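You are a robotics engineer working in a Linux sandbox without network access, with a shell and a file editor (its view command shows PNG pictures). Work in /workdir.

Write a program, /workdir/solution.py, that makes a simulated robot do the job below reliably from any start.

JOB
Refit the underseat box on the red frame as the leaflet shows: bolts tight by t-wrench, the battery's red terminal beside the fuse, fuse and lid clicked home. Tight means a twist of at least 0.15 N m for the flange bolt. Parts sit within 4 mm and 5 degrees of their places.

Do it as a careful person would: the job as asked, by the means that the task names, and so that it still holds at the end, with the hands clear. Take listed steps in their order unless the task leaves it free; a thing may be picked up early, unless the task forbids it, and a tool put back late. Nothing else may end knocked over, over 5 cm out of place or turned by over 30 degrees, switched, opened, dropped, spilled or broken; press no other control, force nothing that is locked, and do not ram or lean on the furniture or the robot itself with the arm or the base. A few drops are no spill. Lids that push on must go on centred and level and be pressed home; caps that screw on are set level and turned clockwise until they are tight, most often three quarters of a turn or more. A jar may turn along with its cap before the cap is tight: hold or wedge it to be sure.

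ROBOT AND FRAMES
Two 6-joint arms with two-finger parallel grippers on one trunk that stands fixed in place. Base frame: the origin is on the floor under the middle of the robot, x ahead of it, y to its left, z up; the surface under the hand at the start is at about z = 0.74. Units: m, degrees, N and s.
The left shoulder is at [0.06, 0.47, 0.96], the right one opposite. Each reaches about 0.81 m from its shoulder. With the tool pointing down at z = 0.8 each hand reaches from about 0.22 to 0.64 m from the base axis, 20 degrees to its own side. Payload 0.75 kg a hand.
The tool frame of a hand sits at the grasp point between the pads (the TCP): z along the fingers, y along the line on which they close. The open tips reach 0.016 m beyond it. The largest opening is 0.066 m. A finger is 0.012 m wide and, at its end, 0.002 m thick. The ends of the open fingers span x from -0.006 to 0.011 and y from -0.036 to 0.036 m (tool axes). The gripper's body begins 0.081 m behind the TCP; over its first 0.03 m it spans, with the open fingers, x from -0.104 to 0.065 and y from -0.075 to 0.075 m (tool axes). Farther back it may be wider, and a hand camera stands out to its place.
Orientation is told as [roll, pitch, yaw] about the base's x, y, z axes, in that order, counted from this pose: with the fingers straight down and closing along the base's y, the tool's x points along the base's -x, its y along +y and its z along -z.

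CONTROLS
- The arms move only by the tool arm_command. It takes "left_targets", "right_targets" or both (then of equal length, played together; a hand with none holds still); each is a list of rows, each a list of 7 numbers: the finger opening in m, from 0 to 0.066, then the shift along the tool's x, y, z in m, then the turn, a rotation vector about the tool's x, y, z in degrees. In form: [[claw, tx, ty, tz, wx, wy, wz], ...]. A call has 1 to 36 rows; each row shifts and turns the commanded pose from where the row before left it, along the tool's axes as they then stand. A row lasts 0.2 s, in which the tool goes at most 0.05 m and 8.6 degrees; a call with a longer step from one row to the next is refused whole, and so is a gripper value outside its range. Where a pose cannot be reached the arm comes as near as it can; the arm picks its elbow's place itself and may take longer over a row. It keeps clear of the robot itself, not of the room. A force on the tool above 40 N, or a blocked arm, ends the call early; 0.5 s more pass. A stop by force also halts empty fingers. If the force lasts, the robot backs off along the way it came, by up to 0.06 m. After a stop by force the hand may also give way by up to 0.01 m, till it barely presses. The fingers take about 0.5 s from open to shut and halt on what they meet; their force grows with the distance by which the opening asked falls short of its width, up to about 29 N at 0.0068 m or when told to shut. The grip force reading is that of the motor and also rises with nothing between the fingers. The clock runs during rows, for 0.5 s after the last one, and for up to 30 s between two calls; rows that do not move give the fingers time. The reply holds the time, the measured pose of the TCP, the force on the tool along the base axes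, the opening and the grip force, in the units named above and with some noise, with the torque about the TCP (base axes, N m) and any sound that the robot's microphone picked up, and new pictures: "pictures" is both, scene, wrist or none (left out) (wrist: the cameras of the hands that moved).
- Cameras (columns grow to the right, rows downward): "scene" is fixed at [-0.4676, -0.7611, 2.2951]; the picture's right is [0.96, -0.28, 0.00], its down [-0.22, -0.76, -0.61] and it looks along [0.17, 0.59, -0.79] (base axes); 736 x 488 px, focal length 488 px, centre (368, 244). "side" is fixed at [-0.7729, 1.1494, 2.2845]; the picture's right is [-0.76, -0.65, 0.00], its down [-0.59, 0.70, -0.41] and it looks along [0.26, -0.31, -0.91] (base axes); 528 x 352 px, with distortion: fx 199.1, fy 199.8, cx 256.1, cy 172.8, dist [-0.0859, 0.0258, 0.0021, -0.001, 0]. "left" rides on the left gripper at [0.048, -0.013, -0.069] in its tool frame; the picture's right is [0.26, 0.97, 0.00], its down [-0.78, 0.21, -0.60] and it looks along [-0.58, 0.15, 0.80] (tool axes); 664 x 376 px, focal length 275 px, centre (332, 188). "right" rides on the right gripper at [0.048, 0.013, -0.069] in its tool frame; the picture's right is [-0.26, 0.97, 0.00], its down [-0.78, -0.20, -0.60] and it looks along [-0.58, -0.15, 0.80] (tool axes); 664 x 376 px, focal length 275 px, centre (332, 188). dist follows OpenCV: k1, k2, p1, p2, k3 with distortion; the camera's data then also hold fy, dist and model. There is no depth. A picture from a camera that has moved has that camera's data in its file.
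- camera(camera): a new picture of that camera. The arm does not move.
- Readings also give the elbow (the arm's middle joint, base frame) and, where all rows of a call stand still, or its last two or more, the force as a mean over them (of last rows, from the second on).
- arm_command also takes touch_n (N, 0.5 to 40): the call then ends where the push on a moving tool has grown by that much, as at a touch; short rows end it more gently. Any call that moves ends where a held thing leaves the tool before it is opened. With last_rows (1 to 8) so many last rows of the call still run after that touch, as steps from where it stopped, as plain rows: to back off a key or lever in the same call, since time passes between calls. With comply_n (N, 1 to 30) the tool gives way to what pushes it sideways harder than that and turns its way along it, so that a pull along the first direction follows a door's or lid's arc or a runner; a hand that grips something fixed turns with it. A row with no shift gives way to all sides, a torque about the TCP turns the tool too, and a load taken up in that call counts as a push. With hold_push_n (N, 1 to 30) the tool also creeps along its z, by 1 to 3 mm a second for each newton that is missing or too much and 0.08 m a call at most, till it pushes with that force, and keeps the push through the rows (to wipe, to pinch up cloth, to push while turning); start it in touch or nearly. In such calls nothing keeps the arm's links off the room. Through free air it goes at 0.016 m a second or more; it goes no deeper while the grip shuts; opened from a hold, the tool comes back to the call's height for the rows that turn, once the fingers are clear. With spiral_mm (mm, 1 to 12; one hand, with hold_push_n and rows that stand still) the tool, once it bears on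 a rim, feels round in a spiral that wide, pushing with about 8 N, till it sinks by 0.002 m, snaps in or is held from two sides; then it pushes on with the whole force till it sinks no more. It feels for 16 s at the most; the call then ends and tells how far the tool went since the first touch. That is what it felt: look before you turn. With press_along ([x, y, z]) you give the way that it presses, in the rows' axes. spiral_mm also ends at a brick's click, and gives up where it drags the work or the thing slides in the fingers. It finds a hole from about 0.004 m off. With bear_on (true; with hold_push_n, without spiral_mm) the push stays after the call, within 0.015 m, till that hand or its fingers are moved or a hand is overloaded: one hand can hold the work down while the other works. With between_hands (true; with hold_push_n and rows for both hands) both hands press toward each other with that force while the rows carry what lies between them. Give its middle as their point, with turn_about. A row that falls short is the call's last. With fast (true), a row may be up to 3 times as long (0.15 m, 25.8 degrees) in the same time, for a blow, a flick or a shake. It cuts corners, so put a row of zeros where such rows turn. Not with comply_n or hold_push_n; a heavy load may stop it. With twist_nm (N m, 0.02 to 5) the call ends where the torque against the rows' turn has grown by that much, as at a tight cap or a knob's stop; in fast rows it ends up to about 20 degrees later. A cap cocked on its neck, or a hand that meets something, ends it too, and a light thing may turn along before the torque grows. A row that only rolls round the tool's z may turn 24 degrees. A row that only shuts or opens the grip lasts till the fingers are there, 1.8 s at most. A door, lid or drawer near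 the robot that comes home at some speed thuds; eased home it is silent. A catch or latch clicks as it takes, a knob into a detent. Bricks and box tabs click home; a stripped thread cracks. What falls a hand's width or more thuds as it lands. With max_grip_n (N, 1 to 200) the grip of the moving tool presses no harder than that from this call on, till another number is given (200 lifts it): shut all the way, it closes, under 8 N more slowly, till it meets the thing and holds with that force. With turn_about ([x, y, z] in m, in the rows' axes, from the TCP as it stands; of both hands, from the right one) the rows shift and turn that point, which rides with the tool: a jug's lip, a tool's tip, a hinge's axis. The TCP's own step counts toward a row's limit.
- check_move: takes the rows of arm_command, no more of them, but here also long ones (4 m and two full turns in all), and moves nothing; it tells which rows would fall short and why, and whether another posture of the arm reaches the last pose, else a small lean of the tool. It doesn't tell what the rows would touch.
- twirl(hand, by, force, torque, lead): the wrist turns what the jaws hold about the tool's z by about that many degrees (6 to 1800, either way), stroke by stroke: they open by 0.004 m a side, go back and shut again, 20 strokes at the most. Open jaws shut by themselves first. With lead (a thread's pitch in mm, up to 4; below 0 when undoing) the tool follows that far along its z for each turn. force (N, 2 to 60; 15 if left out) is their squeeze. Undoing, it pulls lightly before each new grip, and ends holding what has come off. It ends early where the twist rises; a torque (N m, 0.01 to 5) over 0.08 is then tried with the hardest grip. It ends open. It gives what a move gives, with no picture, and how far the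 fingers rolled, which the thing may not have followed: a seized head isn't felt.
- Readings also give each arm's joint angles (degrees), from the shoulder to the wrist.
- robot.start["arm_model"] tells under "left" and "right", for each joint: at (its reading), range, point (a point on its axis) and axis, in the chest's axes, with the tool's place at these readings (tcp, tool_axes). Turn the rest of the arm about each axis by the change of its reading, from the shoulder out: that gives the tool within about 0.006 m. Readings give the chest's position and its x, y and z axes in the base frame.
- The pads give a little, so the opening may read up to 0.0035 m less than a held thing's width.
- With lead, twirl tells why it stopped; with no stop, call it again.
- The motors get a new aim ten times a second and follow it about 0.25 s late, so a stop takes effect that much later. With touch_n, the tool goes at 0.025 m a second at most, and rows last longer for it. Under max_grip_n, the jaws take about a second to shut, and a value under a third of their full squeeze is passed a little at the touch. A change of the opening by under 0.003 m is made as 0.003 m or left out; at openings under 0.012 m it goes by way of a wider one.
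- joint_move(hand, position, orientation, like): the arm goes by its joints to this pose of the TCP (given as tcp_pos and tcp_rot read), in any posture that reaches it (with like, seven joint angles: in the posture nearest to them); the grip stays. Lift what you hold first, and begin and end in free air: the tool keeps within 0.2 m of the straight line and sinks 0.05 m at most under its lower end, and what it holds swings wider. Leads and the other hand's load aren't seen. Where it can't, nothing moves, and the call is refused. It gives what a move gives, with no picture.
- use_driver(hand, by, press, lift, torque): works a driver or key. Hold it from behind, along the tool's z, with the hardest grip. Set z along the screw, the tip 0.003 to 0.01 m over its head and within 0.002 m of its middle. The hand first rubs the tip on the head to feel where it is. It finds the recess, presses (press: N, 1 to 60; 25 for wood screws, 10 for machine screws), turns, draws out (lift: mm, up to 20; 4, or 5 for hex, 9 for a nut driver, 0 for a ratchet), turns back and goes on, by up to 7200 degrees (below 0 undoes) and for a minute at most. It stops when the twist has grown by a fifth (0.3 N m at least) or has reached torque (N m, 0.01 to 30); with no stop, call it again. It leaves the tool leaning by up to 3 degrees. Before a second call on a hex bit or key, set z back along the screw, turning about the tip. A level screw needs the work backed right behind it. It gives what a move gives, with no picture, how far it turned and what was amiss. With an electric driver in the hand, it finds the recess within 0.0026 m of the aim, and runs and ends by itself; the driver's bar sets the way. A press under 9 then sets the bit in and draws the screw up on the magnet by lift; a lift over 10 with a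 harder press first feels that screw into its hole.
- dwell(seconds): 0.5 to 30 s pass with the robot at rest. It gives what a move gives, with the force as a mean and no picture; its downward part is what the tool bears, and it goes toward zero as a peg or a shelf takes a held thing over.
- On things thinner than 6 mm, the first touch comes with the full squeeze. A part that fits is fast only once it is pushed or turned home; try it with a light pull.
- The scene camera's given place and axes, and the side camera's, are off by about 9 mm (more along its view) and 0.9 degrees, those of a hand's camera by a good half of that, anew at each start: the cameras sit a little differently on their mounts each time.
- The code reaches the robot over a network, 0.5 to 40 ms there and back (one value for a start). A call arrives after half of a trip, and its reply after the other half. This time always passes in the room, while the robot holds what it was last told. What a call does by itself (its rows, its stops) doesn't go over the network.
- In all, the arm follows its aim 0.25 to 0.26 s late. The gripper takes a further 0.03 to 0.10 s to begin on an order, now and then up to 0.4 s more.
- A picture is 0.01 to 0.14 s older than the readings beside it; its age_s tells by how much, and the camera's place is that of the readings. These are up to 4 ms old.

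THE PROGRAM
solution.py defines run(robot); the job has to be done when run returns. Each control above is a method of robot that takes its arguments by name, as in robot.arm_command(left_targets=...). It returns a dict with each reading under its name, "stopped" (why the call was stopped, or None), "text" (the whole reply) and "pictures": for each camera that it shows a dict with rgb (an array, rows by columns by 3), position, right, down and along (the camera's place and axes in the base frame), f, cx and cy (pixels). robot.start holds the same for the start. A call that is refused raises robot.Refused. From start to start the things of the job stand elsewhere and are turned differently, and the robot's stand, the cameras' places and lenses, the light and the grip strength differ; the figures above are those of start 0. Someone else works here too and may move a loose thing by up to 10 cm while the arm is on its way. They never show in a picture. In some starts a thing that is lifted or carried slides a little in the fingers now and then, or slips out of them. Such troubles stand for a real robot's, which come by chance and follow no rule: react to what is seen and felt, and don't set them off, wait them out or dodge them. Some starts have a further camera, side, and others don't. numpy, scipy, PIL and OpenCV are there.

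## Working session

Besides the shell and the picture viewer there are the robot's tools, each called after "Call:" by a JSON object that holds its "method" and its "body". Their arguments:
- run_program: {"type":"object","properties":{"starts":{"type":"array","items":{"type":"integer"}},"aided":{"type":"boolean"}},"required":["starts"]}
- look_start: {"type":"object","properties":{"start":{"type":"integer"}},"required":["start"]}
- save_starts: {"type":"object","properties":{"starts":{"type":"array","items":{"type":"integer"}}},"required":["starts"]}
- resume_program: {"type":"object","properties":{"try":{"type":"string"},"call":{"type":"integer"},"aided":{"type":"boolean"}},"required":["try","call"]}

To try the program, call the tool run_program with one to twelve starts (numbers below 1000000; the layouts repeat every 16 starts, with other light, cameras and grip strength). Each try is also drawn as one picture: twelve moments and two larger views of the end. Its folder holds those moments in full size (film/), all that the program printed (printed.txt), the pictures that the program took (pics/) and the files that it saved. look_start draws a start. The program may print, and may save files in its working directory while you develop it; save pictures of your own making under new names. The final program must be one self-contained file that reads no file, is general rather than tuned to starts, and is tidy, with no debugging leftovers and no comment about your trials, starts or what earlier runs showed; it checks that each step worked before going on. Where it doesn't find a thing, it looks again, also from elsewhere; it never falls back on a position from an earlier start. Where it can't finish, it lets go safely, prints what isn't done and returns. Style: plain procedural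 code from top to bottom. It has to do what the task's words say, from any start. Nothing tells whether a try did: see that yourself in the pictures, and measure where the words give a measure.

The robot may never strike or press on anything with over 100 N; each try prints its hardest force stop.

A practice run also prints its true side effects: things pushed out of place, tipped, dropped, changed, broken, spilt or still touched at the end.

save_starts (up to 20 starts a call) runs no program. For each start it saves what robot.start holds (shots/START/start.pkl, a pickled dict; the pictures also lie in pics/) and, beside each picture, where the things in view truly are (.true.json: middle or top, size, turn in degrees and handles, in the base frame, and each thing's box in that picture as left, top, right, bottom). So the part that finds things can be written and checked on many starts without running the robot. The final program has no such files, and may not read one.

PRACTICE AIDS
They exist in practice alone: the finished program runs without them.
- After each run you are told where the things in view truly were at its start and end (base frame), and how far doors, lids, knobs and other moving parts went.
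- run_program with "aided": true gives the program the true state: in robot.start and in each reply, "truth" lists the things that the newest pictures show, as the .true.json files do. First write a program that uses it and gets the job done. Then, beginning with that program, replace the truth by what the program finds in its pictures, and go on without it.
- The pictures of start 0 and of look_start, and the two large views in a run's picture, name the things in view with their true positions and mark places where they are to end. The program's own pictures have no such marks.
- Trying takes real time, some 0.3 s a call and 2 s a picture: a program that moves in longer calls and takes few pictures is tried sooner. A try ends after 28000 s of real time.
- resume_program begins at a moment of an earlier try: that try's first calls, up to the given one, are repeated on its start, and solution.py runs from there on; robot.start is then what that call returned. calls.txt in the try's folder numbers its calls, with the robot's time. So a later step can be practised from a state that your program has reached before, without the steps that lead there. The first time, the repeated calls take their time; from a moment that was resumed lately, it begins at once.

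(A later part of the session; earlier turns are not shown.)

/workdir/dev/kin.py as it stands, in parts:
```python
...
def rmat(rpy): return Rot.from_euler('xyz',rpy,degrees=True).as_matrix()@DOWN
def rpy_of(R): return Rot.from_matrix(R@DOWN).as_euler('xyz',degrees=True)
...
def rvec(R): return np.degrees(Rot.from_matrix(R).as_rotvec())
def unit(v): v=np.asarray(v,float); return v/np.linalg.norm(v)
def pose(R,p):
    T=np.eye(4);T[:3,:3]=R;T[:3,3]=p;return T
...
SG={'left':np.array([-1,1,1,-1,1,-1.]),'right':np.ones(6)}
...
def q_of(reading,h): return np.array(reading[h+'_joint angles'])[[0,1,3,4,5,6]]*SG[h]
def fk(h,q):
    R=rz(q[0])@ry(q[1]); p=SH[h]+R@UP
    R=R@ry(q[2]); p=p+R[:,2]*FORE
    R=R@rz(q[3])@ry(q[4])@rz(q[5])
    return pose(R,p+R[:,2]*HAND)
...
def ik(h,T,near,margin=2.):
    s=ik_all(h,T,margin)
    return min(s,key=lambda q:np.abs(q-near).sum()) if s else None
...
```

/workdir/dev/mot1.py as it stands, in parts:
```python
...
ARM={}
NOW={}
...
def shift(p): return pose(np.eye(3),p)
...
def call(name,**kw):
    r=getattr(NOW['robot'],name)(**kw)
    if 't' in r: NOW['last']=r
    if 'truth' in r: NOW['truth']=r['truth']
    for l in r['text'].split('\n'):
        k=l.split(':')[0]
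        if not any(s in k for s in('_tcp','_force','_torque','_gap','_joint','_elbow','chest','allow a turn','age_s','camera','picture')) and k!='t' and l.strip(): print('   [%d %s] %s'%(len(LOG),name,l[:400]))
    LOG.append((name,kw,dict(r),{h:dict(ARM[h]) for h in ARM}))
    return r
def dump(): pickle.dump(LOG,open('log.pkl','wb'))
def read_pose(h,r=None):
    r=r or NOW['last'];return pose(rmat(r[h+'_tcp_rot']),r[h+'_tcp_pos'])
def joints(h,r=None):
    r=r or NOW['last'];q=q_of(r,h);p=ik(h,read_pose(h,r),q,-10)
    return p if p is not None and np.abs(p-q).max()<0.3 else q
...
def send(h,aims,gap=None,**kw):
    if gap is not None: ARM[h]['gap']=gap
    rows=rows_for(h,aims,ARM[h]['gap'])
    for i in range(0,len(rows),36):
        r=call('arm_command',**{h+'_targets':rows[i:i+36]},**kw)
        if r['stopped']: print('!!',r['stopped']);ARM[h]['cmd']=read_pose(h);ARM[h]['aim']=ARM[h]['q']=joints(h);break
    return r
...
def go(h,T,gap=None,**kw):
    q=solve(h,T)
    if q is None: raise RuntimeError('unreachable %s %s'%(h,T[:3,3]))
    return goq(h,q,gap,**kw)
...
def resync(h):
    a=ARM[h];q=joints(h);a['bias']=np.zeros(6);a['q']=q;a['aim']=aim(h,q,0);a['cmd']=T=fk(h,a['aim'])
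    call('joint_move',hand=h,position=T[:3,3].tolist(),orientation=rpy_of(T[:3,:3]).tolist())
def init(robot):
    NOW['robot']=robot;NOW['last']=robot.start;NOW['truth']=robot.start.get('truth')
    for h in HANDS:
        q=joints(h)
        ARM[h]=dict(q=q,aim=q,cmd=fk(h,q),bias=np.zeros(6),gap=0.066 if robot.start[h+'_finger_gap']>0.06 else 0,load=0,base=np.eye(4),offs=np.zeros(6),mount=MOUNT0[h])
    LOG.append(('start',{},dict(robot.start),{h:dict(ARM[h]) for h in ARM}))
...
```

```bash
cd /workdir; cat runs/009_start0/printed.txt
```

```text
WIG 0
 far [-0.7 -0.6  0.3] [0. 0. 0. 0. 0. 0.]
   settle 0 [ 0.7  0.1 -0.3] [-0.03  0.1  -0.13  0.22 -0.01 -0.07]
   settle 1 [-0.6 -0.5 -0.9] [-0.01 -0.1   0.37 -0.21 -0.28  0.06]
   settle 2 [0.7 0.1 0.2] [-0.04  0.2  -0.4   0.25  0.25 -0.21]
   settle 3 [ 0.8 -0.4 -3. ] [-0.    0.12  0.38  0.02 -0.54 -0.07]
   settle 4 [-1.7  0.6  3.9] [-0.02 -0.52  0.17 -0.09  0.2   0.36]
   settle 5 [0.4 0.5 0.9] [ 0.07 -0.18  0.16 -0.03 -0.18  0.11]
 far [ 1.2 -0.5  0.5] [-0.07 -0.25  0.3   0.1  -0.29  0.15]
   settle 0 [ 0.3  0.  -0.1] [-0.02  0.2  -0.26  0.09  0.31 -0.09]
   settle 1 [ 0.2 -0.6  0.5] [ 0.02  0.12 -0.25 -0.14  0.19 -0.11]
   settle 2 [ 0.1 -0.3  0.2] [ 0.05  0.07 -0.14 -0.17  0.11  0.03]
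   settle 3 [ 0.1  1.  -0. ] [-0.14 -0.2   0.27  0.55 -0.22 -0.07]
   settle 4 [-2.1  0.2 -1.1] [-0.09 -0.05  0.22 -0.16  0.24 -0.09]
   settle 5 [-0.1  0.  -0.4] [ 0.02 -0.1   0.21 -0.05 -0.26  0.03]
 far [1.1 1.9 0.1] [-0.1  -0.11  0.17  0.07  0.03 -0.04]
   settle 0 [ 0.2 -1.1 -1.1] [-0.02  0.21 -0.15 -0.3   0.01  0.45]
   settle 1 [ 0.7  0.5 -1. ] [-0.01  0.08  0.07  0.35 -0.23 -0.27]
   settle 2 [ 0.  -0.1  0.4] [ 0.02 -0.03 -0.   -0.15 -0.04 -0.04]
   settle 3 [0.5 0.1 0.7] [ 0.01 -0.01 -0.05  0.05 -0.11  0.13]
   settle 4 [-0.5  1.  -2.3] [-0.02  0.01  0.28  0.36 -0.02 -0.65]
   settle 5 [ 0.4 -0.6  0.3] [-0.02 -0.04  0.16 -0.15 -0.47  0.24]
 far [-1.4  1.1  1.2] [-0.    0.15  0.14  0.12 -0.28 -0.09]
   settle 0 [ 0.4  0.1 -1.8] [ 0.07  0.06  0.23 -0.11 -0.24 -0.06]
   settle 1 [0.4 0.  2.6] [ 0.07 -0.05 -0.37 -0.14  0.11  0.2 ]
   settle 2 [-0.4  1.1  2.3] [-0.01  0.   -0.44  0.25  0.55  0.17]
   settle 3 [-0.7 -0.9  2.2] [-0.02 -0.06 -0.31 -0.25  0.24 -0.01]
   settle 4 [ 0.5  0.4 -4.8] [-0.05  0.09  0.76  0.36 -0.57 -0.15]
   settle 5 [-0.4 -0.2 -0.5] [-0.03 -0.17  0.41 -0.01 -0.26 -0.25]
 far [-2.  -2.4 -4.8] [ 0.04 -0.16  0.61  0.13 -0.37 -0.12]
   settle 0 [0.3 2.4 4.6] [ 0.17 -0.9   0.87  0.1  -0.52 -0.14]
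   settle 1 [-0.8  0.1  3.4] [-0.04 -0.16 -0.38 -0.11  0.38  0.01]
   settle 2 [ 0.8 -0.9 -4.3] [-0.03  0.61 -0.32  0.08  0.07 -0.36]
   settle 3 [-0.1 -0.1 -3.9] [-0.05  0.35  0.07  0.1   0.1   0.  ]
   settle 4 [-0.4 -1.1  2.2] [-0.02 -0.31  0.13 -0.25 -0.33  0.37]
   settle 5 [-0.  -0.2  1.1] [-0.03  0.11 -0.38  0.03  0.25  0.07]
 far [ 0.5 -1.   2.4] [-0.08 -0.05  0.36 -0.02 -0.1  -0.1 ]
   settle 0 [0.6 0.  0.8] [ 0.11 -0.06 -0.08 -0.08 -0.12  0.37]
   settle 1 [ 0.  -0.3 -0.4] [-0.04  0.14 -0.11 -0.04  0.15  0.15]
   settle 2 [ 1.4  0.5 -0.3] [ 0.27  0.15 -0.1  -0.1  -0.18  0.18]
   settle 3 [0.1 0.2 0.1] [ 0.03  0.02 -0.05  0.    0.07 -0.06]
 far [-1.7 -0.   1.2] [ 0.05  0.16 -0.09 -0.08 -0.01  0.18]
   settle 0 [ 1.  -0.7 -0.5] [-0.02  0.16 -0.09  0.02 -0.19  0.01]
   settle 1 [-0.6  0.1 -0.6] [-0.03  0.05  0.01 -0.02  0.18  0.03]
   settle 2 [ 1.1 -0.2  0.1] [-0.01  0.11 -0.11  0.16 -0.14 -0.03]
   settle 3 [-0.5 -0.2 -0.1] [-0.01 -0.04  0.05 -0.13  0.02  0.1 ]
   settle 4 [0.2 0.4 0.3] [ 0.01 -0.02 -0.02  0.11  0.03 -0.45]
   settle 5 [-0.5 -0.1  0.2] [ 0.   -0.06  0.02 -0.14  0.07  0.13]
 far [-0.9  1.1  0.1] [-0.09  0.15 -0.1   0.    0.04 -0.15]
   settle 0 [0.2 1.  0.5] [ 0.04 -0.16  0.18  0.2  -0.17 -0.11]
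   settle 1 [ 0.2 -0.1 -0.1] [-0.01  0.02 -0.    0.03 -0.05  0.06]
WIG 1
 far [ 0.1  0.4 -0.4] [-0.01 -0.05  0.13  0.1  -0.02 -0.07]
   settle 0 [-0.4 -0.7 -0.6] [-0.14  0.03  0.12 -0.26 -0.13  0.18]
   settle 1 [ 0.1 -0.4  0. ] [ 0.02  0.1  -0.04 -0.22  0.15  0.58]
   settle 2 [ 0.3  0.4 -0.2] [-0.05 -0.03 -0.05  0.4  -0.22 -0.27]
   settle 3 [ 0.2  0.2 -0.6] [ 0.02  0.08 -0.05  0.18  0.01 -0.6 ]
   settle 4 [-0.4  0.4  0. ] [ 0.11 -0.04  0.02  0.11  0.21  0.09]
   settle 5 [ 0.3  0.1 -0.1] [ 0.1   0.09  0.01 -0.32  0.14  0.32]
 far [-0.5 -0.6 -0.3] [ 0.06  0.13  0.12  0.08  0.11 -0.02]
   settle 0 [1.4 0.7 1.1] [ 0.12  0.01 -0.14  0.08 -0.17 -0.09]
   settle 1 [-0.6 -1.   0. ] [-0.14  0.06 -0.13 -0.02  0.25  0.16]
   settle 2 [ 0.7 -0.2  0.9] [-0.06 -0.14  0.16  0.25 -0.47 -0.47]
   settle 3 [-1.7 -0.7 -0.8] [-0.11 -0.03  0.08 -0.16  0.31  0.27]
   settle 4 [1.4 0.3 1.8] [ 0.18 -0.06 -0.16 -0.22 -0.24  0.4 ]
   settle 5 [-1.1  1.4 -2.1] [ 0.12 -0.    0.29 -0.05  0.1   0.03]
 far [-0.8 -0.4 -0.6] [ 0.07 -0.    0.26  0.04 -0.08  0.14]
   settle 0 [ 0.5  0.4 -0.4] [-0.06  0.15 -0.11  0.31  0.13 -0.16]
   settle 1 [-0.4 -1.5  0.9] [-0.09  0.02 -0.19 -0.27  0.05  0.04]
   settle 2 [0.8 0.5 0.5] [-0.01  0.03 -0.12  0.28  0.04 -0.19]
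   settle 3 [-0.8 -0.9  0. ] [-0.05 -0.15  0.19 -0.26 -0.26  0.15]
   settle 4 [1.2 1.1 0.2] [ 0.11  0.23 -0.33  0.25  0.36 -0.06]
   settle 5 [-0.3 -0.9 -0.4] [ 0.02  0.12 -0.09 -0.33  0.04  0.06]
 far [-0.6  1.5  1.6] [-0.01  0.2  -0.04 -0.02  0.01 -0.04]
   settle 0 [ 0.2 -0.3 -2.2] [ 0.04  0.09  0.26 -0.11 -0.34  0.27]
   settle 1 [ 1.  -0.3  2.4] [ 0.02  0.07 -0.49  0.06  0.25 -0.07]
   settle 2 [-0.9 -0.5 -1. ] [-0.04 -0.11  0.32 -0.17 -0.25 -0.01]
   settle 3 [0.1 0.7 0.2] [-0.04  0.01 -0.02  0.27  0.18 -0.29]
   settle 4 [-0.2 -1.4 -0. ] [-0.02 -0.04  0.06 -0.27 -0.31  0.11]
   settle 5 [ 0.3 -0.2 -0. ] [-0.03  0.05 -0.04  0.12 -0.03  0.2 ]
 far [-0.7  0.6  0.1] [-0.05  0.11  0.09 -0.   -0.23  0.01]
   settle 0 [ 0.2  0.7 -1.3] [ 0.    0.08  0.11  0.22 -0.05 -0.02]
   settle 1 [-0.5  0.9  0.8] [ 0.02 -0.15  0.01  0.11  0.24 -0.22]
   settle 2 [ 0.1 -0.4 -1.2] [-0.04  0.22 -0.1  -0.    0.12  0.21]
   settle 3 [-1.2  0.3  0.2] [-0.05 -0.32  0.43 -0.01 -0.3   0.16]
   settle 4 [0.2 0.2 0.5] [-0.    0.09 -0.27  0.1   0.37 -0.23]
   settle 5 [ 0.5 -1.7  1.3] [-0.02  0.02 -0.15 -0.39 -0.22  0.14]
 far [0.4 0.5 0.2] [-0.1   0.01  0.17 -0.02 -0.08  0.02]
   settle 0 [-0.1  0.3 -2.3] [ 0.03  0.15  0.26  0.33 -0.17 -0.51]
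   settle 1 [0.  0.4 0.8] [-0.03 -0.01 -0.07  0.09  0.22 -0.3 ]
   settle 2 [-0.8 -0.7 -1. ] [-0.09 -0.02  0.11 -0.23 -0.05  0.5 ]
   settle 3 [0.7 1.5 2. ] [ 0.13 -0.05 -0.23  0.02  0.23 -0.04]
   settle 4 [-0.1 -0.1 -1.3] [ 0.01  0.1   0.01 -0.17 -0.04  0.18]
   settle 5 [0.2 0.8 1.7] [ 0.01 -0.11  0.04  0.47  0.13 -0.47]
 far [ 0.8 -1.6  1.4] [-0.02  0.09  0.15  0.21  0.22 -0.15]
   settle 0 [-0.2  1.  -2.5] [ 0.08 -0.01  0.46  0.02 -0.32  0.12]
   settle 1 [ 0.6 -0.5  2. ] [ 0.02 -0.1  -0.15 -0.08 -0.12  0.02]
   settle 2 [-1.1  0.4 -1.3] [-0.02 -0.04  0.23 -0.04  0.07  0.23]
   settle 3 [ 1.3 -0.1  0.9] [-0.    0.05 -0.17  0.21 -0.15 -0.21]
   settle 4 [-1.1 -0.9  0.9] [-0.01 -0.21  0.17 -0.41 -0.14  0.23]
   settle 5 [ 0.7  0.5 -0.1] [-0.02  0.16 -0.25  0.3   0.25 -0.23]
 far [ 0.  -0.9  0.5] [-0.03  0.05  0.16  0.18 -0.09 -0.01]
   settle 0 [-0.2 -0.2 -0.7] [-0.04  0.06  0.05  0.   -0.03 -0.03]
   settle 1 [0.2 0.5 0.1] [ 0.07  0.01 -0.02  0.01  0.    0.08]
   settle 2 [0.2 0.4 0.1] [ 0.05 -0.05  0.06  0.03 -0.12  0.15]
   settle 3 [-0.6 -1.4 -0. ] [-0.08  0.   -0.   -0.29  0.01  0.01]
   settle 4 [0.4 1.4 0.2] [ 0.04 -0.03  0.02  0.35 -0.01 -0.04]
   settle 5 [-0.5 -1.2 -1.2] [-0.03  0.1   0.1  -0.33 -0.09  0.06]
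WIG 3
 far [0.9 1.5 0.7] [-0.06  0.12  0.25 -0.05 -0.23  0.  ]
   settle 0 [-0.6  0.8 -1.7] [ 0.14  0.05  0.22 -0.27  0.1   0.48]
   settle 1 [ 0.4 -0.   2.8] [-0.08 -0.17 -0.29  0.38  0.12 -0.3 ]
   settle 2 [-0.5 -0.9 -1. ] [-0.04  0.15 -0.03 -0.21  0.13 -0.02]
   settle 3 [ 0.1  1.2 -0.3] [ 0.03 -0.25  0.45  0.16 -0.51  0.35]
   settle 4 [-0.  -0.3  0.7] [ 0.03  0.11 -0.3  -0.09  0.4  -0.22]
   settle 5 [ 0.4 -0.  -0. ] [-0.06  0.07 -0.16  0.3   0.06  0.02]
 far [-1.4 -0.5  2.4] [ 0.03  0.01  0.27  0.14 -0.16  0.26]
   settle 0 [ 0.7  0.9 -2. ] [ 0.13  0.24  0.03  0.05  0.02 -0.15]
   settle 1 [-1.7 -2.1 -0.2] [-0.26 -0.04  0.05 -0.2  -0.07 -0.13]
   settle 2 [ 1.5 -0.8  0.2] [ 0.06  0.21 -0.34 -0.01 -0.06  0.01]
   settle 3 [-0.9  1.5  0.2] [ 0.09 -0.22  0.23 -0.07  0.13  0.17]
   settle 4 [ 0.7 -0.7 -0.1] [-0.09  0.09 -0.07  0.21 -0.16  0.02]
   settle 5 [-0.2 -0.   0.3] [ 0.04 -0.11  0.07 -0.13 -0.1  -0.12]
 far [-0.2  1.6 -0.9] [-0.06 -0.04  0.27  0.01 -0.29 -0.11]
   settle 0 [-0.1 -0.6  0.9] [-0.05 -0.2   0.21 -0.02 -0.33  0.21]
   settle 1 [-0.5  0.8 -1.1] [ 0.02  0.17 -0.15  0.08  0.47 -0.12]
   settle 2 [0.4 0.7 0.7] [ 0.05 -0.08  0.02  0.11 -0.06 -0.21]
   settle 3 [-0.4 -0.5 -1.3] [-0.01  0.17 -0.09 -0.18  0.2   0.31]
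   settle 4 [0.9 0.8 1.3] [ 0.03 -0.25  0.27  0.3  -0.5  -0.07]
   settle 5 [-0.6 -1.6 -0.5] [-0.09  0.24 -0.36 -0.28  0.42  0.18]
 far [-1.1 -0.8  2.2] [-0.02 -0.    0.26  0.02 -0.06  0.05]
   settle 0 [ 1.   1.6 -2.4] [ 0.13 -0.06  0.59  0.17 -0.58  0.15]
   settle 1 [ 0.  -0.3 -0. ] [ 0.04  0.13 -0.22 -0.19  0.18 -0.13]
 far [-0.6 -0.3  1.1] [ 0.02 -0.2   0.74  0.12 -0.47  0.07]
   settle 0 [ 1.2 -0.1 -1. ] [ 0.04  0.26 -0.19 -0.06 -0.05  0.04]
   settle 1 [-1.4  0.7  1.2] [ 0.03 -0.06 -0.18  0.05  0.62  0.17]
   settle 2 [-0.  -0.6 -0.4] [-0.06  0.13 -0.14 -0.01  0.12 -0.31]
   settle 3 [ 1.6 -0.5  0.8] [ 0.01  0.04 -0.14 -0.08 -0.33  0.41]
   settle 4 [-1.1  1.1  0.1] [-0.01 -0.19  0.19  0.28  0.14 -0.12]
   settle 5 [ 1.3 -1.6 -0.8] [-0.01  0.23 -0.09 -0.39 -0.3   0.42]
 far [-0.3 -1.8 -0.3] [-0.03 -0.04  0.44  0.02 -0.39  0.45]
   settle 0 [ 0.4  1.4 -0.5] [ 0.07  0.04 -0.    0.1   0.25 -0.32]
   settle 1 [-0.5  0.1  2.8] [-0.04 -0.33  0.06  0.05 -0.07 -0.23]
   settle 2 [ 0.1 -0.1 -1.9] [-0.    0.31 -0.23 -0.16  0.31  0.16]
   settle 3 [0.8 0.3 0.7] [-0.04  0.01  0.04  0.6  -0.06 -0.47]
   settle 4 [-0.1 -0.4  0.7] [ 0.04 -0.04 -0.12 -0.3  -0.03  0.03]
   settle 5 [ 0.5  0.2 -2.2] [ 0.04  0.23  0.03  0.1  -0.03  0.02]
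 far [ 0.6 -0.8  0.8] [-0.05  0.25  0.11  0.24 -0.07 -0.31]
   settle 0 [-0.5  1.  -0.4] [ 0.   -0.09  0.19  0.05  0.09 -0.1 ]
   settle 1 [-1.1 -1.5  0. ] [-0.06 -0.03 -0.2  -0.66  0.03  0.6 ]
   settle 2 [1.4 1.3 0.2] [ 0.14 -0.04  0.21  0.52 -0.23 -0.29]
   settle 3 [-2.2 -0.4 -0.8] [-0.24 -0.04  0.06 -0.27  0.38  0.06]
   settle 4 [ 0.5 -0.7  0.9] [-0.07 -0.01 -0.04  0.28 -0.12 -0.25]
   settle 5 [-1.   1.6 -1.6] [ 0.04 -0.05  0.25 -0.16  0.21  0.02]
 far [ 0.7 -0.4  1.9] [-0.18  0.13  0.28  0.02  0.23 -0.22]
   settle 0 [ 0.6 -0.1 -0.3] [ 0.03 -0.03  0.16  0.11 -0.41  0.18]
   settle 1 [ 0.8 -1.2  2. ] [-0.07 -0.08 -0.21  0.   -0.15 -0.42]
   settle 2 [-1.   1.1 -2.3] [-0.02  0.18  0.17  0.12  0.27 -0.  ]
   settle 3 [ 2. -1.  4.] [ 0.04 -0.18 -0.39  0.05 -0.25 -0.12]
   settle 4 [-1.5  1.1 -2.3] [ 0.12  0.08  0.19 -0.32  0.24  0.44]
   settle 5 [1.4 0.5 3.1] [ 0.09 -0.24 -0.14  0.25 -0.2  -0.48]
```

```bash
cd /workdir; cat > dev/e4.py <<'E'
def run(robot):
    init(robot)
    rng=np.random.default_rng(3)
    np.set_printoptions(suppress=True,linewidth=200)
    try:
        h='left';resync(h)
        T0=pose(rmat([0,-50,-25]),[0.56,0.25,1.02]);go(h,T0);q0=ARM[h]['aim'].copy();C0=fk(h,q0);print(q0)
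        def sh(tag):
            m=read_pose(h);print(tag,((m-T0)[:3,3]*1000).round(1),rvec(m[:3,:3]@T0[:3,:3].T).round(1),(joints(h)-ARM[h]['q']).round(2))
        for s in (0.0012,0.0025,0.006,0.02):
            for k in range(6):
                u=unit(rng.normal(size=3));w=rng.normal(size=3)*1.5
                far=ik(h,pose(Rot.from_rotvec(np.radians(w)).as_matrix()@C0[:3,:3],C0[:3,3]+u*0.02),q0)
                aims=[far,far]+[ik(h,shift(u*s*i)@C0,q0) for i in (2,1,0) if s*i<0.021]
                send(h,aims);call('dwell',seconds=30);call('dwell',seconds=20);sh('%.1f %s'%(s*1000,u.round(1)))
    finally: dump()
E
cat dev/kin.py dev/mot1.py dev/e4.py > solution.py
```

```text
(no output)
```

Call:
{"method": "run_program", "body": {"starts": [0], "aided": true}}

```text
start 0: the program ran to its end; ended at 1264 s after 74 calls; force stops 0; side effects: none; picture: runs/010_start0/film.png
truly, at the start (base frame, m): underseat box middle [0.55, -0.319, 0.795], turned -29.0 degrees; slim battery middle [0.544, 0.352, 0.787], turned -114.0 degrees; flange bolt middle [0.442, 0.474, 0.747], turned -140.0 degrees; flange bolt middle [0.388, 0.484, 0.755], turned -108.0 degrees; flange bolt middle [0.429, 0.415, 0.747], turned 37.0 degrees; fuse block middle [0.307, 0.223, 0.748], turned -166.0 degrees; battery lid middle [0.597, 0.506, 0.749], turned 169.0 degrees; short t-wrench middle [0.395, 0.54, 0.83], turned 0.0 degrees; leaflet middle [0.794, 0.387, 0.873], turned -88.0 degrees
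truly, at the end (base frame, m): underseat box middle [0.55, -0.319, 0.795], turned -29.0 degrees; slim battery middle [0.544, 0.352, 0.787], turned -114.0 degrees; flange bolt middle [0.442, 0.474, 0.747], turned -140.0 degrees; flange bolt middle [0.388, 0.484, 0.755], turned -108.0 degrees; flange bolt middle [0.429, 0.415, 0.747], turned 37.0 degrees; flange bolt middle [0.363, 0.324, 0.755], turned 79.0 degrees; fuse block middle [0.307, 0.223, 0.748], turned -166.0 degrees; battery lid middle [0.597, 0.506, 0.749], turned 169.0 degrees; leaflet middle [0.794, 0.387, 0.873], turned -88.0 degrees; short t-wrench middle [0.395, 0.54, 0.83], turned 0.0 degrees
force: [0.05, 0.02, -0.01]
6.0 [-0.8 -0.5  0.3] [0.7 0.4 3.8] [-0.  -0.5 -0.1] [ 0.06 -0.26 -0.13  0.01 -0.11  0.21]
   [52 dwell] left_mean force: [-4.28, 2.34, 0.21]
   [52 dwell] right_mean force: [0.05, 0.06, 0.01]
   [53 dwell] left_mean force: [-1.27, 0.86, 0.39]
   [53 dwell] right_mean force: [0.07, 0.02, -0.07]
6.0 [-0.   0.8  0.5] [1.3 0.3 3.6] [ 0.1 -0.2 -0.1] [ 0.08 -0.05 -0.6   0.11  0.55  0.13]
   [55 dwell] left_mean force: [-1.8, 1.22, -1.82]
   [55 dwell] right_mean force: [0.04, 0.08, 0.0]
   [56 dwell] left_mean force: [0.09, 0.23, -0.28]
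   [56 dwell] right_mean force: [0.02, -0.04, 0.01]
6.0 [-0.2  0.7 -0.7] [1.  0.9 2.8] [-0.1 -0.3 -0. ] [ 0.17 -0.14 -0.21 -0.3   0.06  0.45]
   [58 dwell] left_mean force: [-3.78, 1.69, 0.64]
   [58 dwell] right_mean force: [-0.14, -0.12, -0.12]
   [59 dwell] left_mean force: [-0.82, 0.13, 0.72]
   [59 dwell] right_mean force: [0.04, 0.01, -0.03]
20.0 [0.1 0.9 0.5] [0.2 0.  3.5] [-0.2 -0.5 -0.1] [ 0.06 -0.29 -0.03 -0.39 -0.17  0.46]
   [61 dwell] left_mean force: [-0.48, 0.61, -2.33]
   [61 dwell] right_mean force: [0.01, 0.17, 0.03]
   [62 dwell] left_mean force: [0.69, -0.07, -0.55]
   [62 dwell] right_mean force: [-0.01, 0.0, 0.02]
20.0 [-0.3  0.2 -0.9] [-0.7  0.3  2.3] [ 0.1 -0.1  0.1] [-0.06 -0.28 -0.08  0.53  0.34 -0.47]
   [64 dwell] left_mean force: [-2.53, 0.6, 0.0]
   [64 dwell] right_mean force: [-0.02, -0.09, -0.04]
   [65 dwell] left_mean force: [-0.64, 0.08, 0.28]
   [65 dwell] right_mean force: [0.0, 0.0, 0.01]
20.0 [-0.8 -0.6  0. ] [-1.3  0.2  2.3] [-0.1 -0.3  0.1] [-0.1  -0.44  0.3   0.44 -0.18 -0.48]
   [67 dwell] left_mean force: [3.24, -0.82, 0.59]
   [67 dwell] right_mean force: [0.01, -0.01, 0.01]
   [68 dwell] left_mean force: [0.91, -0.15, -0.05]
   [68 dwell] right_mean force: [0.05, 0.05, 0.05]
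20.0 [0.4 0.1 0.9] [ 0.8 -0.4  1.2] [ 0.1 -0.1 -0.1] [ 0.01  0.06 -0.28 -0.09  0.11  0.28]
   [70 dwell] left_mean force: [2.03, -1.14, 1.13]
   [70 dwell] right_mean force: [-0.01, 0.04, -0.01]
   [71 dwell] left_mean force: [0.3, -0.23, 0.09]
   [71 dwell] right_mean force: [0.02, -0.03, 0.04]
20.0 [-0.1 -0.5  0.9] [ 0.6 -0.3  1.2] [-0.1 -0.2 -0. ] [-0.   -0.   -0.13 -0.01 -0.07  0.01]
   [73 dwell] left_mean force: [6.57, -3.01, -1.38]
   [73 dwell] right_mean force: [0.04, -0.05, -0.02]
   [74 dwell] left_mean force: [2.67, -0.98, -0.87]
   [74 dwell] right_mean force: [0.01, -0.06, -0.07]
20.0 [ 0.4 -0.6 -0.7] [ 1.2 -0.3  0.6] [-0.  -0.1  0.1] [-0.01  0.16 -0.28  0.23  0.02 -0.29]
```

```bash
cd /workdir; cat runs/010_start0/printed.txt
```

```text
[-23.26282785   8.92230465  98.51938172  -3.69590698  21.02057049   4.55831995]
   [4 dwell] left_mean force: [6.32, -3.3, -1.3]
   [4 dwell] right_mean force: [0.09, 0.3, 0.26]
   [5 dwell] left_mean force: [2.31, -1.28, -0.93]
   [5 dwell] right_mean force: [-0.03, -0.01, 0.07]
1.2 [ 0.6 -0.8  0.1] [ 1.4 -1.  -0.4] [0.  0.1 0.1] [-0.09  0.34 -0.45  0.44  0.2  -0.54]
   [7 dwell] left_mean force: [-4.86, 1.49, -0.01]
   [7 dwell] right_mean force: [0.07, 0.13, 0.09]
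   [8 dwell] left_mean force: [-1.52, 0.39, 0.43]
   [8 dwell] right_mean force: [0.04, 0.02, 0.04]
1.2 [-0.9 -0.1 -0.4] [ 0.5 -0.7  3.2] [-0.2 -0.2 -0.1] [-0.01 -0.13 -0.3  -0.24  0.14  0.21]
   [10 dwell] left_mean force: [1.28, -1.23, -1.5]
   [10 dwell] right_mean force: [0.01, 0.03, 0.02]
   [11 dwell] left_mean force: [1.01, -0.8, -0.49]
   [11 dwell] right_mean force: [0.04, -0.04, 0.01]
1.2 [-0.2 -0.5 -0.8] [ 0.4 -0.7  0.2] [-0.1 -0.2 -0. ] [-0.07  0.06 -0.01  0.1  -0.25 -0.13]
   [13 dwell] left_mean force: [6.41, -2.67, -0.65]
   [13 dwell] right_mean force: [-0.01, -0.01, 0.02]
   [14 dwell] left_mean force: [2.11, -0.87, -0.69]
   [14 dwell] right_mean force: [0.04, 0.0, 0.0]
1.2 [ 1.  -0.2  0. ] [1.1 0.4 0.2] [0.1 0.1 0.1] [ 0.06  0.16 -0.32  0.19  0.25 -0.13]
   [16 dwell] left_mean force: [-1.48, 0.85, 1.15]
   [16 dwell] right_mean force: [0.03, 0.0, 0.03]
   [17 dwell] left_mean force: [-1.05, 0.51, 0.4]
   [17 dwell] right_mean force: [-0.01, -0.02, 0.01]
1.2 [-0.1  0.3  1. ] [0.5 0.2 3.5] [-0.1 -0.4 -0. ] [ 0.04 -0.24 -0.16  0.03 -0.    0.12]
   [19 dwell] left_mean force: [-2.4, 0.51, 1.52]
   [19 dwell] right_mean force: [-0.04, 0.0, -0.03]
   [20 dwell] left_mean force: [-1.32, 0.2, 0.65]
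   [20 dwell] right_mean force: [0.0, -0.02, -0.03]
1.2 [-0.7 -0.2  0.7] [-0.3  0.9  2.6] [-0.1 -0.3  0. ] [ 0.11 -0.34  0.11 -0.25 -0.06  0.3 ]
   [22 dwell] left_mean force: [-4.91, 1.62, -0.44]
   [22 dwell] right_mean force: [-0.05, -0.02, 0.04]
   [23 dwell] left_mean force: [-1.58, 0.48, 0.27]
   [23 dwell] right_mean force: [0.06, -0.02, -0.02]
2.5 [-0.9  0.3 -0.3] [0.6 1.1 2.5] [-0.1 -0.3 -0.2] [ 0.26 -0.2  -0.07 -1.01 -0.    1.23]
   [25 dwell] left_mean force: [1.52, -0.94, 1.23]
   [25 dwell] right_mean force: [0.02, -0.01, 0.01]
   [26 dwell] left_mean force: [0.74, -0.11, 0.21]
   [26 dwell] right_mean force: [0.04, 0.03, 0.0]
2.5 [-0.4 -0.9  0. ] [0.  0.1 1.5] [ 0.  -0.1 -0. ] [ 0.   -0.12 -0.08  0.07  0.1  -0.  ]
   [28 dwell] left_mean force: [-0.44, 0.85, -0.69]
   [28 dwell] right_mean force: [0.02, 0.07, 0.04]
   [29 dwell] left_mean force: [0.39, 0.16, -0.22]
   [29 dwell] right_mean force: [0.0, 0.03, -0.05]
2.5 [ 0.2  1.  -0.2] [0.2 0.7 2.1] [ 0.  -0.4  0. ] [ 0.04 -0.24  0.12  0.26 -0.29 -0.1 ]
   [31 dwell] left_mean force: [1.41, -0.97, 1.12]
   [31 dwell] right_mean force: [-0.02, 0.03, 0.02]
   [32 dwell] left_mean force: [0.15, -0.25, 0.19]
   [32 dwell] right_mean force: [-0.03, -0.04, 0.02]
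2.5 [-0.3 -0.9  0.3] [ 0.  -0.6  3.1] [-0.3 -0.3 -0. ] [-0.   -0.24 -0.08 -0.43 -0.07  0.27]
   [34 dwell] left_mean force: [-5.05, 1.53, -0.63]
   [34 dwell] right_mean force: [0.02, 0.05, 0.01]
   [35 dwell] left_mean force: [-2.11, 0.78, 0.05]
   [35 dwell] right_mean force: [-0.02, 0.02, -0.01]
2.5 [-0.9  0.  -0.5] [ 0.4 -0.6  4.1] [-0.2 -0.1  0. ] [-0.03 -0.18 -0.46  0.    0.45 -0.17]
   [37 dwell] left_mean force: [2.61, -0.62, -3.38]
   [37 dwell] right_mean force: [-0.03, 0.07, 0.02]
   [38 dwell] left_mean force: [2.02, -0.55, -1.07]
   [38 dwell] right_mean force: [-0.01, -0.04, -0.03]
2.5 [ 0.3  0.5 -0.8] [0.5 0.  1.3] [-0.  -0.  -0.2] [ 0.11  0.01 -0.27 -0.6   0.28  0.75]
   [40 dwell] left_mean force: [6.59, -3.23, -0.54]
   [40 dwell] right_mean force: [-0.09, -0.05, -0.06]
   [41 dwell] left_mean force: [2.6, -1.15, -0.39]
   [41 dwell] right_mean force: [0.02, 0.03, -0.01]
6.0 [ 0.8 -0.6  0.2] [ 0.6 -0.3  0.8] [ 0.1  0.3 -0.1] [ 0.03  0.14 -0.52 -0.14  0.68  0.21]
   [43 dwell] left_mean force: [3.36, -2.03, 0.66]
   [43 dwell] right_mean force: [-0.01, -0.04, -0.04]
   [44 dwell] left_mean force: [0.93, -0.79, -0.16]
   [44 dwell] right_mean force: [0.06, -0.01, 0.02]
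6.0 [-0.2 -0.7  0.7] [0.2 0.2 1.8] [-0.1 -0.2  0.1] [ 0.   -0.14 -0.06  0.2  -0.   -0.25]
   [46 dwell] left_mean force: [6.14, -3.22, -1.51]
   [46 dwell] right_mean force: [-0.03, -0.12, 0.02]
   [47 dwell] left_mean force: [2.25, -1.28, -0.81]
   [47 dwell] right_mean force: [0.05, -0.07, -0.08]
6.0 [ 0.3 -0.6 -0.7] [ 0.5 -0.4  0.5] [-0.1  0.2 -0. ] [ 0.05  0.11 -0.3  -0.45  0.31  0.32]
   [49 dwell] left_mean force: [-4.88, 2.34, -0.78]
   [49 dwell] right_mean force: [-0.03, 0.04, 0.05]
   [50 dwell] left_mean force: [-1.48, 0.83, 0.23]
   [50 dwell] right_mean force: [0.05, 0.02, -0.01]
6.0 [-0.8 -0.5  0.3] [0.7 0.4 3.8] [-0.  -0.5 -0.1] [ 0.06 -0.26 -0.13  0.01 -0.11  0.21]
   [52 dwell] left_mean force: [-4.28, 2.34, 0.21]
   [52 dwell] right_mean force: [0.05, 0.06, 0.01]
   [53 dwell] left_mean force: [-1.27, 0.86, 0.39]
   [53 dwell] right_mean force: [0.07, 0.02, -0.07]
6.0 [-0.   0.8  0.5] [1.3 0.3 3.6] [ 0.1 -0.2 -0.1] [ 0.08 -0.05 -0.6   0.11  0.55  0.13]
   [55 dwell] left_mean force: [-1.8, 1.22, -1.82]
   [55 dwell] right_mean force: [0.04, 0.08, 0.0]
   [56 dwell] left_mean force: [0.09, 0.23, -0.28]
   [56 dwell] right_mean force: [0.02, -0.04, 0.01]
6.0 [-0.2  0.7 -0.7] [1.  0.9 2.8] [-0.1 -0.3 -0. ] [ 0.17 -0.14 -0.21 -0.3   0.06  0.45]
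   [58 dwell] left_mean force: [-3.78, 1.69, 0.64]
   [58 dwell] right_mean force: [-0.14, -0.12, -0.12]
   [59 dwell] left_mean force: [-0.82, 0.13, 0.72]
   [59 dwell] right_mean force: [0.04, 0.01, -0.03]
20.0 [0.1 0.9 0.5] [0.2 0.  3.5] [-0.2 -0.5 -0.1] [ 0.06 -0.29 -0.03 -0.39 -0.17  0.46]
   [61 dwell] left_mean force: [-0.48, 0.61, -2.33]
   [61 dwell] right_mean force: [0.01, 0.17, 0.03]
   [62 dwell] left_mean force: [0.69, -0.07, -0.55]
   [62 dwell] right_mean force: [-0.01, 0.0, 0.02]
20.0 [-0.3  0.2 -0.9] [-0.7  0.3  2.3] [ 0.1 -0.1  0.1] [-0.06 -0.28 -0.08  0.53  0.34 -0.47]
   [64 dwell] left_mean force: [-2.53, 0.6, 0.0]
   [64 dwell] right_mean force: [-0.02, -0.09, -0.04]
   [65 dwell] left_mean force: [-0.64, 0.08, 0.28]
   [65 dwell] right_mean force: [0.0, 0.0, 0.01]
20.0 [-0.8 -0.6  0. ] [-1.3  0.2  2.3] [-0.1 -0.3  0.1] [-0.1  -0.44  0.3   0.44 -0.18 -0.48]
   [67 dwell] left_mean force: [3.24, -0.82, 0.59]
   [67 dwell] right_mean force: [0.01, -0.01, 0.01]
   [68 dwell] left_mean force: [0.91, -0.15, -0.05]
   [68 dwell] right_mean force: [0.05, 0.05, 0.05]
20.0 [0.4 0.1 0.9] [ 0.8 -0.4  1.2] [ 0.1 -0.1 -0.1] [ 0.01  0.06 -0.28 -0.09  0.11  0.28]
   [70 dwell] left_mean force: [2.03, -1.14, 1.13]
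   [70 dwell] right_mean force: [-0.01, 0.04, -0.01]
   [71 dwell] left_mean force: [0.3, -0.23, 0.09]
   [71 dwell] right_mean force: [0.02, -0.03, 0.04]
20.0 [-0.1 -0.5  0.9] [ 0.6 -0.3  1.2] [-0.1 -0.2 -0. ] [-0.   -0.   -0.13 -0.01 -0.07  0.01]
   [73 dwell] left_mean force: [6.57, -3.01, -1.38]
   [73 dwell] right_mean force: [0.04, -0.05, -0.02]
   [74 dwell] left_mean force: [2.67, -0.98, -0.87]
   [74 dwell] right_mean force: [0.01, -0.06, -0.07]
20.0 [ 0.4 -0.6 -0.7] [ 1.2 -0.3  0.6] [-0.  -0.1  0.1] [-0.01  0.16 -0.28  0.23  0.02 -0.29]
```

```bash
cd /workdir; sed -i "s/'allow a turn','age_s'/'allow a turn','mean force','age_s'/" dev/mot1.py; cat >> dev/mot1.py <<'E'
def jmove(h,q):
    a=ARM[h];a['aim']=q;a['cmd']=T=fk(h,q);s=q*SG[h]
    return call('joint_move',hand=h,position=T[:3,3].tolist(),orientation=rpy_of(T[:3,:3]).tolist(),like=[float(x) for x in(s[0],s[1],0,*s[2:])])
E
cat > dev/e4.py <<'E'
def run(robot):
    init(robot)
    rng=np.random.default_rng(3)
    np.set_printoptions(suppress=True,linewidth=200)
    try:
        h='left';resync(h)
        T0=pose(rmat([0,-50,-25]),[0.56,0.25,1.02]);go(h,T0);q0=ARM[h]['aim'].copy();print(q0)
        def sh(tag):
            m=read_pose(h);print(tag,NOW['last']['t'],((m-T0)[:3,3]*1000).round(1),(joints(h)-ARM[h]['q']).round(2))
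        sh('a')
        for k in range(2): jmove(h,q0);sh('same')
        for d in list(np.arange(0.1,1.6,0.1))+list(np.arange(1.4,-1.6,-0.1)):
            jmove(h,q0+d);sh('%.1f'%d)
    finally: dump()
E
cat dev/kin.py dev/mot1.py dev/e4.py > solution.py
```

```text
(no output)
```

Call:
{"method": "run_program", "body": {"starts": [0], "aided": true}}

```text
start 0: the program ran to its end; ended at 38 s after 49 calls; force stops 0; side effects: none; picture: runs/011_start0/film.png
truly, at the start (base frame, m): underseat box middle [0.55, -0.319, 0.795], turned -29.0 degrees; slim battery middle [0.544, 0.352, 0.787], turned -114.0 degrees; flange bolt middle [0.442, 0.474, 0.747], turned -140.0 degrees; flange bolt middle [0.388, 0.484, 0.755], turned -108.0 degrees; flange bolt middle [0.429, 0.415, 0.747], turned 37.0 degrees; fuse block middle [0.307, 0.223, 0.748], turned -166.0 degrees; battery lid middle [0.597, 0.506, 0.749], turned 169.0 degrees; short t-wrench middle [0.395, 0.54, 0.83], turned 0.0 degrees; leaflet middle [0.794, 0.387, 0.873], turned -88.0 degrees
truly, at the end (base frame, m): underseat box middle [0.55, -0.319, 0.795], turned -29.0 degrees; slim battery middle [0.544, 0.352, 0.787], turned -114.0 degrees; flange bolt middle [0.442, 0.474, 0.747], turned -140.0 degrees; flange bolt middle [0.388, 0.484, 0.755], turned -108.0 degrees; flange bolt middle [0.429, 0.415, 0.747], turned 37.0 degrees; flange bolt middle [0.363, 0.324, 0.755], turned 79.0 degrees; fuse block middle [0.307, 0.223, 0.748], turned -166.0 degrees; battery lid middle [0.597, 0.506, 0.749], turned 169.0 degrees; leaflet middle [0.794, 0.387, 0.873], turned -88.0 degrees; short t-wrench middle [0.395, 0.54, 0.83], turned 0.0 degrees
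2 0.08 0.86 1.45]
0.7 10.1 [-0.1  5.5 -5.3] [0.54 0.2  0.16 0.02 0.82 1.53]
0.8 10.8 [ 0.3  6.8 -6.4] [0.61 0.27 0.24 0.56 0.75 0.95]
0.9 11.5 [-0.3  8.8 -9.4] [ 0.86  0.3   0.65 -0.06  0.63  1.85]
1.0 12.2 [ -0.5  11.2 -13.2] [0.87 0.55 0.61 1.59 1.25 0.5 ]
1.1 13.0 [ -0.6  11.1 -13.4] [0.84 0.55 0.65 1.71 1.2  0.43]
1.2 13.7 [ -0.5  11.7 -14.4] [0.99 0.62 0.71 1.13 1.18 1.28]
1.3 14.4 [ -0.9  13.6 -16.8] [1.23 0.63 1.07 0.6  1.02 1.88]
1.4 15.2 [ -1.   16.6 -20.3] [1.3  0.81 1.19 2.19 1.37 0.5 ]
1.5 15.9 [ -1.   16.5 -20.6] [1.29 0.86 1.13 2.18 1.46 0.72]
1.4 16.6 [ -1.3  15.6 -21.2] [1.29 0.92 1.17 1.46 1.39 1.45]
1.3 17.4 [ -1.1  15.4 -21. ] [1.31 0.93 1.16 1.27 1.3  1.5 ]
1.2 18.1 [ -0.7  14.6 -20.5] [1.26 0.95 1.15 0.69 1.05 1.84]
1.1 18.8 [ -0.7  14.7 -20.6] [1.26 0.97 1.12 1.21 1.13 1.16]
1.0 19.5 [ -1.   13.7 -20.5] [1.19 0.98 1.07 0.95 1.18 1.21]
0.9 20.3 [ -1.5  12.9 -20.4] [1.08 0.93 1.18 0.98 1.03 0.97]
0.8 21.0 [ -0.9  11.4 -18.9] [0.94 0.98 0.9  1.08 1.07 0.64]
0.7 21.7 [ -0.5   9.9 -17.6] [0.83 0.96 0.86 0.94 0.74 0.41]
0.6 22.4 [ -0.9   8.8 -17.2] [ 0.65  0.94  0.81  1.38  0.8  -0.06]
0.5 23.2 [ -1.    7.5 -16.5] [ 0.49  0.95  0.71  1.52  0.8  -0.44]
0.4 23.9 [ -0.8   5.6 -14.6] [0.5  0.92 0.51 0.22 0.76 0.84]
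0.3 24.6 [ -0.2   5.  -13.1] [ 0.5   0.91  0.32 -0.09  0.77  1.11]
0.2 25.4 [  0.5   3.5 -11.4] [0.34 0.88 0.34 0.16 0.18 0.57]
0.1 26.1 [  0.1   2.6 -11.2] [ 0.22  0.86  0.32  0.27  0.21 -0.01]
-0.0 26.8 [ -0.1   1.6 -10.7] [ 0.07  0.84  0.3   0.64  0.15 -0.66]
-0.1 27.6 [ 0.1  0.6 -8.9] [-0.05  0.78  0.12  0.89  0.17 -0.97]
-0.2 28.3 [-0.1 -1.4 -7.5] [-0.09  0.76 -0.03 -0.35  0.17 -0.04]
-0.3 29.0 [ 0.7 -2.1 -4.5] [-0.21  0.66 -0.27  0.3   0.1  -0.86]
-0.4 29.7 [ 0.3 -3.2 -2.4] [-0.2   0.47 -0.28 -0.72  0.02  0.23]
-0.5 30.5 [ 0.6 -4.6 -0.4] [-0.43  0.4  -0.37  0.08 -0.24 -0.86]
-0.6 31.2 [ 0.3 -5.3  1. ] [-0.4   0.28 -0.36 -0.81 -0.32 -0.52]
-0.7 31.9 [ 0.8 -6.7  3.7] [-0.52  0.23 -0.67 -0.75 -0.26 -0.58]
-0.8 32.6 [ 0.9 -7.7  5. ] [-0.7   0.17 -0.68 -0.08 -0.51 -1.57]
-0.9 33.4 [ 0.8 -9.   6.8] [-0.72  0.1  -0.84 -0.91 -0.46 -0.56]
-1.0 34.1 [ 0.7 -9.8  8.5] [-0.74 -0.03 -0.82 -1.47 -0.66 -0.59]
-1.1 34.8 [  1.5 -11.9  13. ] [-1.   -0.19 -1.06 -0.75 -1.09 -1.52]
-1.2 35.5 [  1.4 -12.1  13.4] [-1.05 -0.24 -1.03 -0.61 -1.18 -1.63]
-1.3 36.3 [ -0.1 -15.   15.7] [-1.2  -0.43 -1.09 -2.1  -1.11 -0.43]
-1.4 37.0 [  0.3 -15.   17.1] [-1.17 -0.49 -1.17 -2.24 -1.16 -0.33]
-1.5 37.7 [  0.4 -16.1  19.7] [-1.37 -0.63 -1.27 -1.42 -1.36 -1.45]
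```

```bash
cd /workdir; cat > dev/e4.py <<'E'
def run(robot):
    init(robot)
    np.set_printoptions(suppress=True,linewidth=200)
    try:
        h='left';resync(h)
        T0=pose(rmat([0,0,0]),[0.5,0.45,1.06]);go(h,T0);call('dwell',seconds=20)
        def sh(tag):
            m=read_pose(h);print(tag,((m-T0)[:3,3]*1000).round(1),rvec(m[:3,:3]@T0[:3,:3].T).round(1),(q_of(NOW['last'],h)-ARM[h]['q']).round(1))
        sh('a')
        for k in range(24):
            call('arm_command',left_targets=[[0.066,0,0,0,0,0,0.1]]+[[0.066,0,0,0,0,0,0]]*2);sh('roll %.1f'%(0.1*k+0.1))
        for k in range(32):
            call('arm_command',left_targets=[[0.066,0,0.00025,0,0,0,0]]+[[0.066,0,0,0,0,0,0]]*2);sh('y %.2f'%(0.25*k+0.25))
        for k in range(20):
            call('arm_command',left_targets=[[0.066,0,0,0,0.1,0,0]]+[[0.066,0,0,0,0,0,0]]*2);sh('rx %.1f'%(0.1*k+0.1))
    finally: dump()
E
cat dev/kin.py dev/mot1.py dev/e4.py > solution.py
```

```text
(no output)
```

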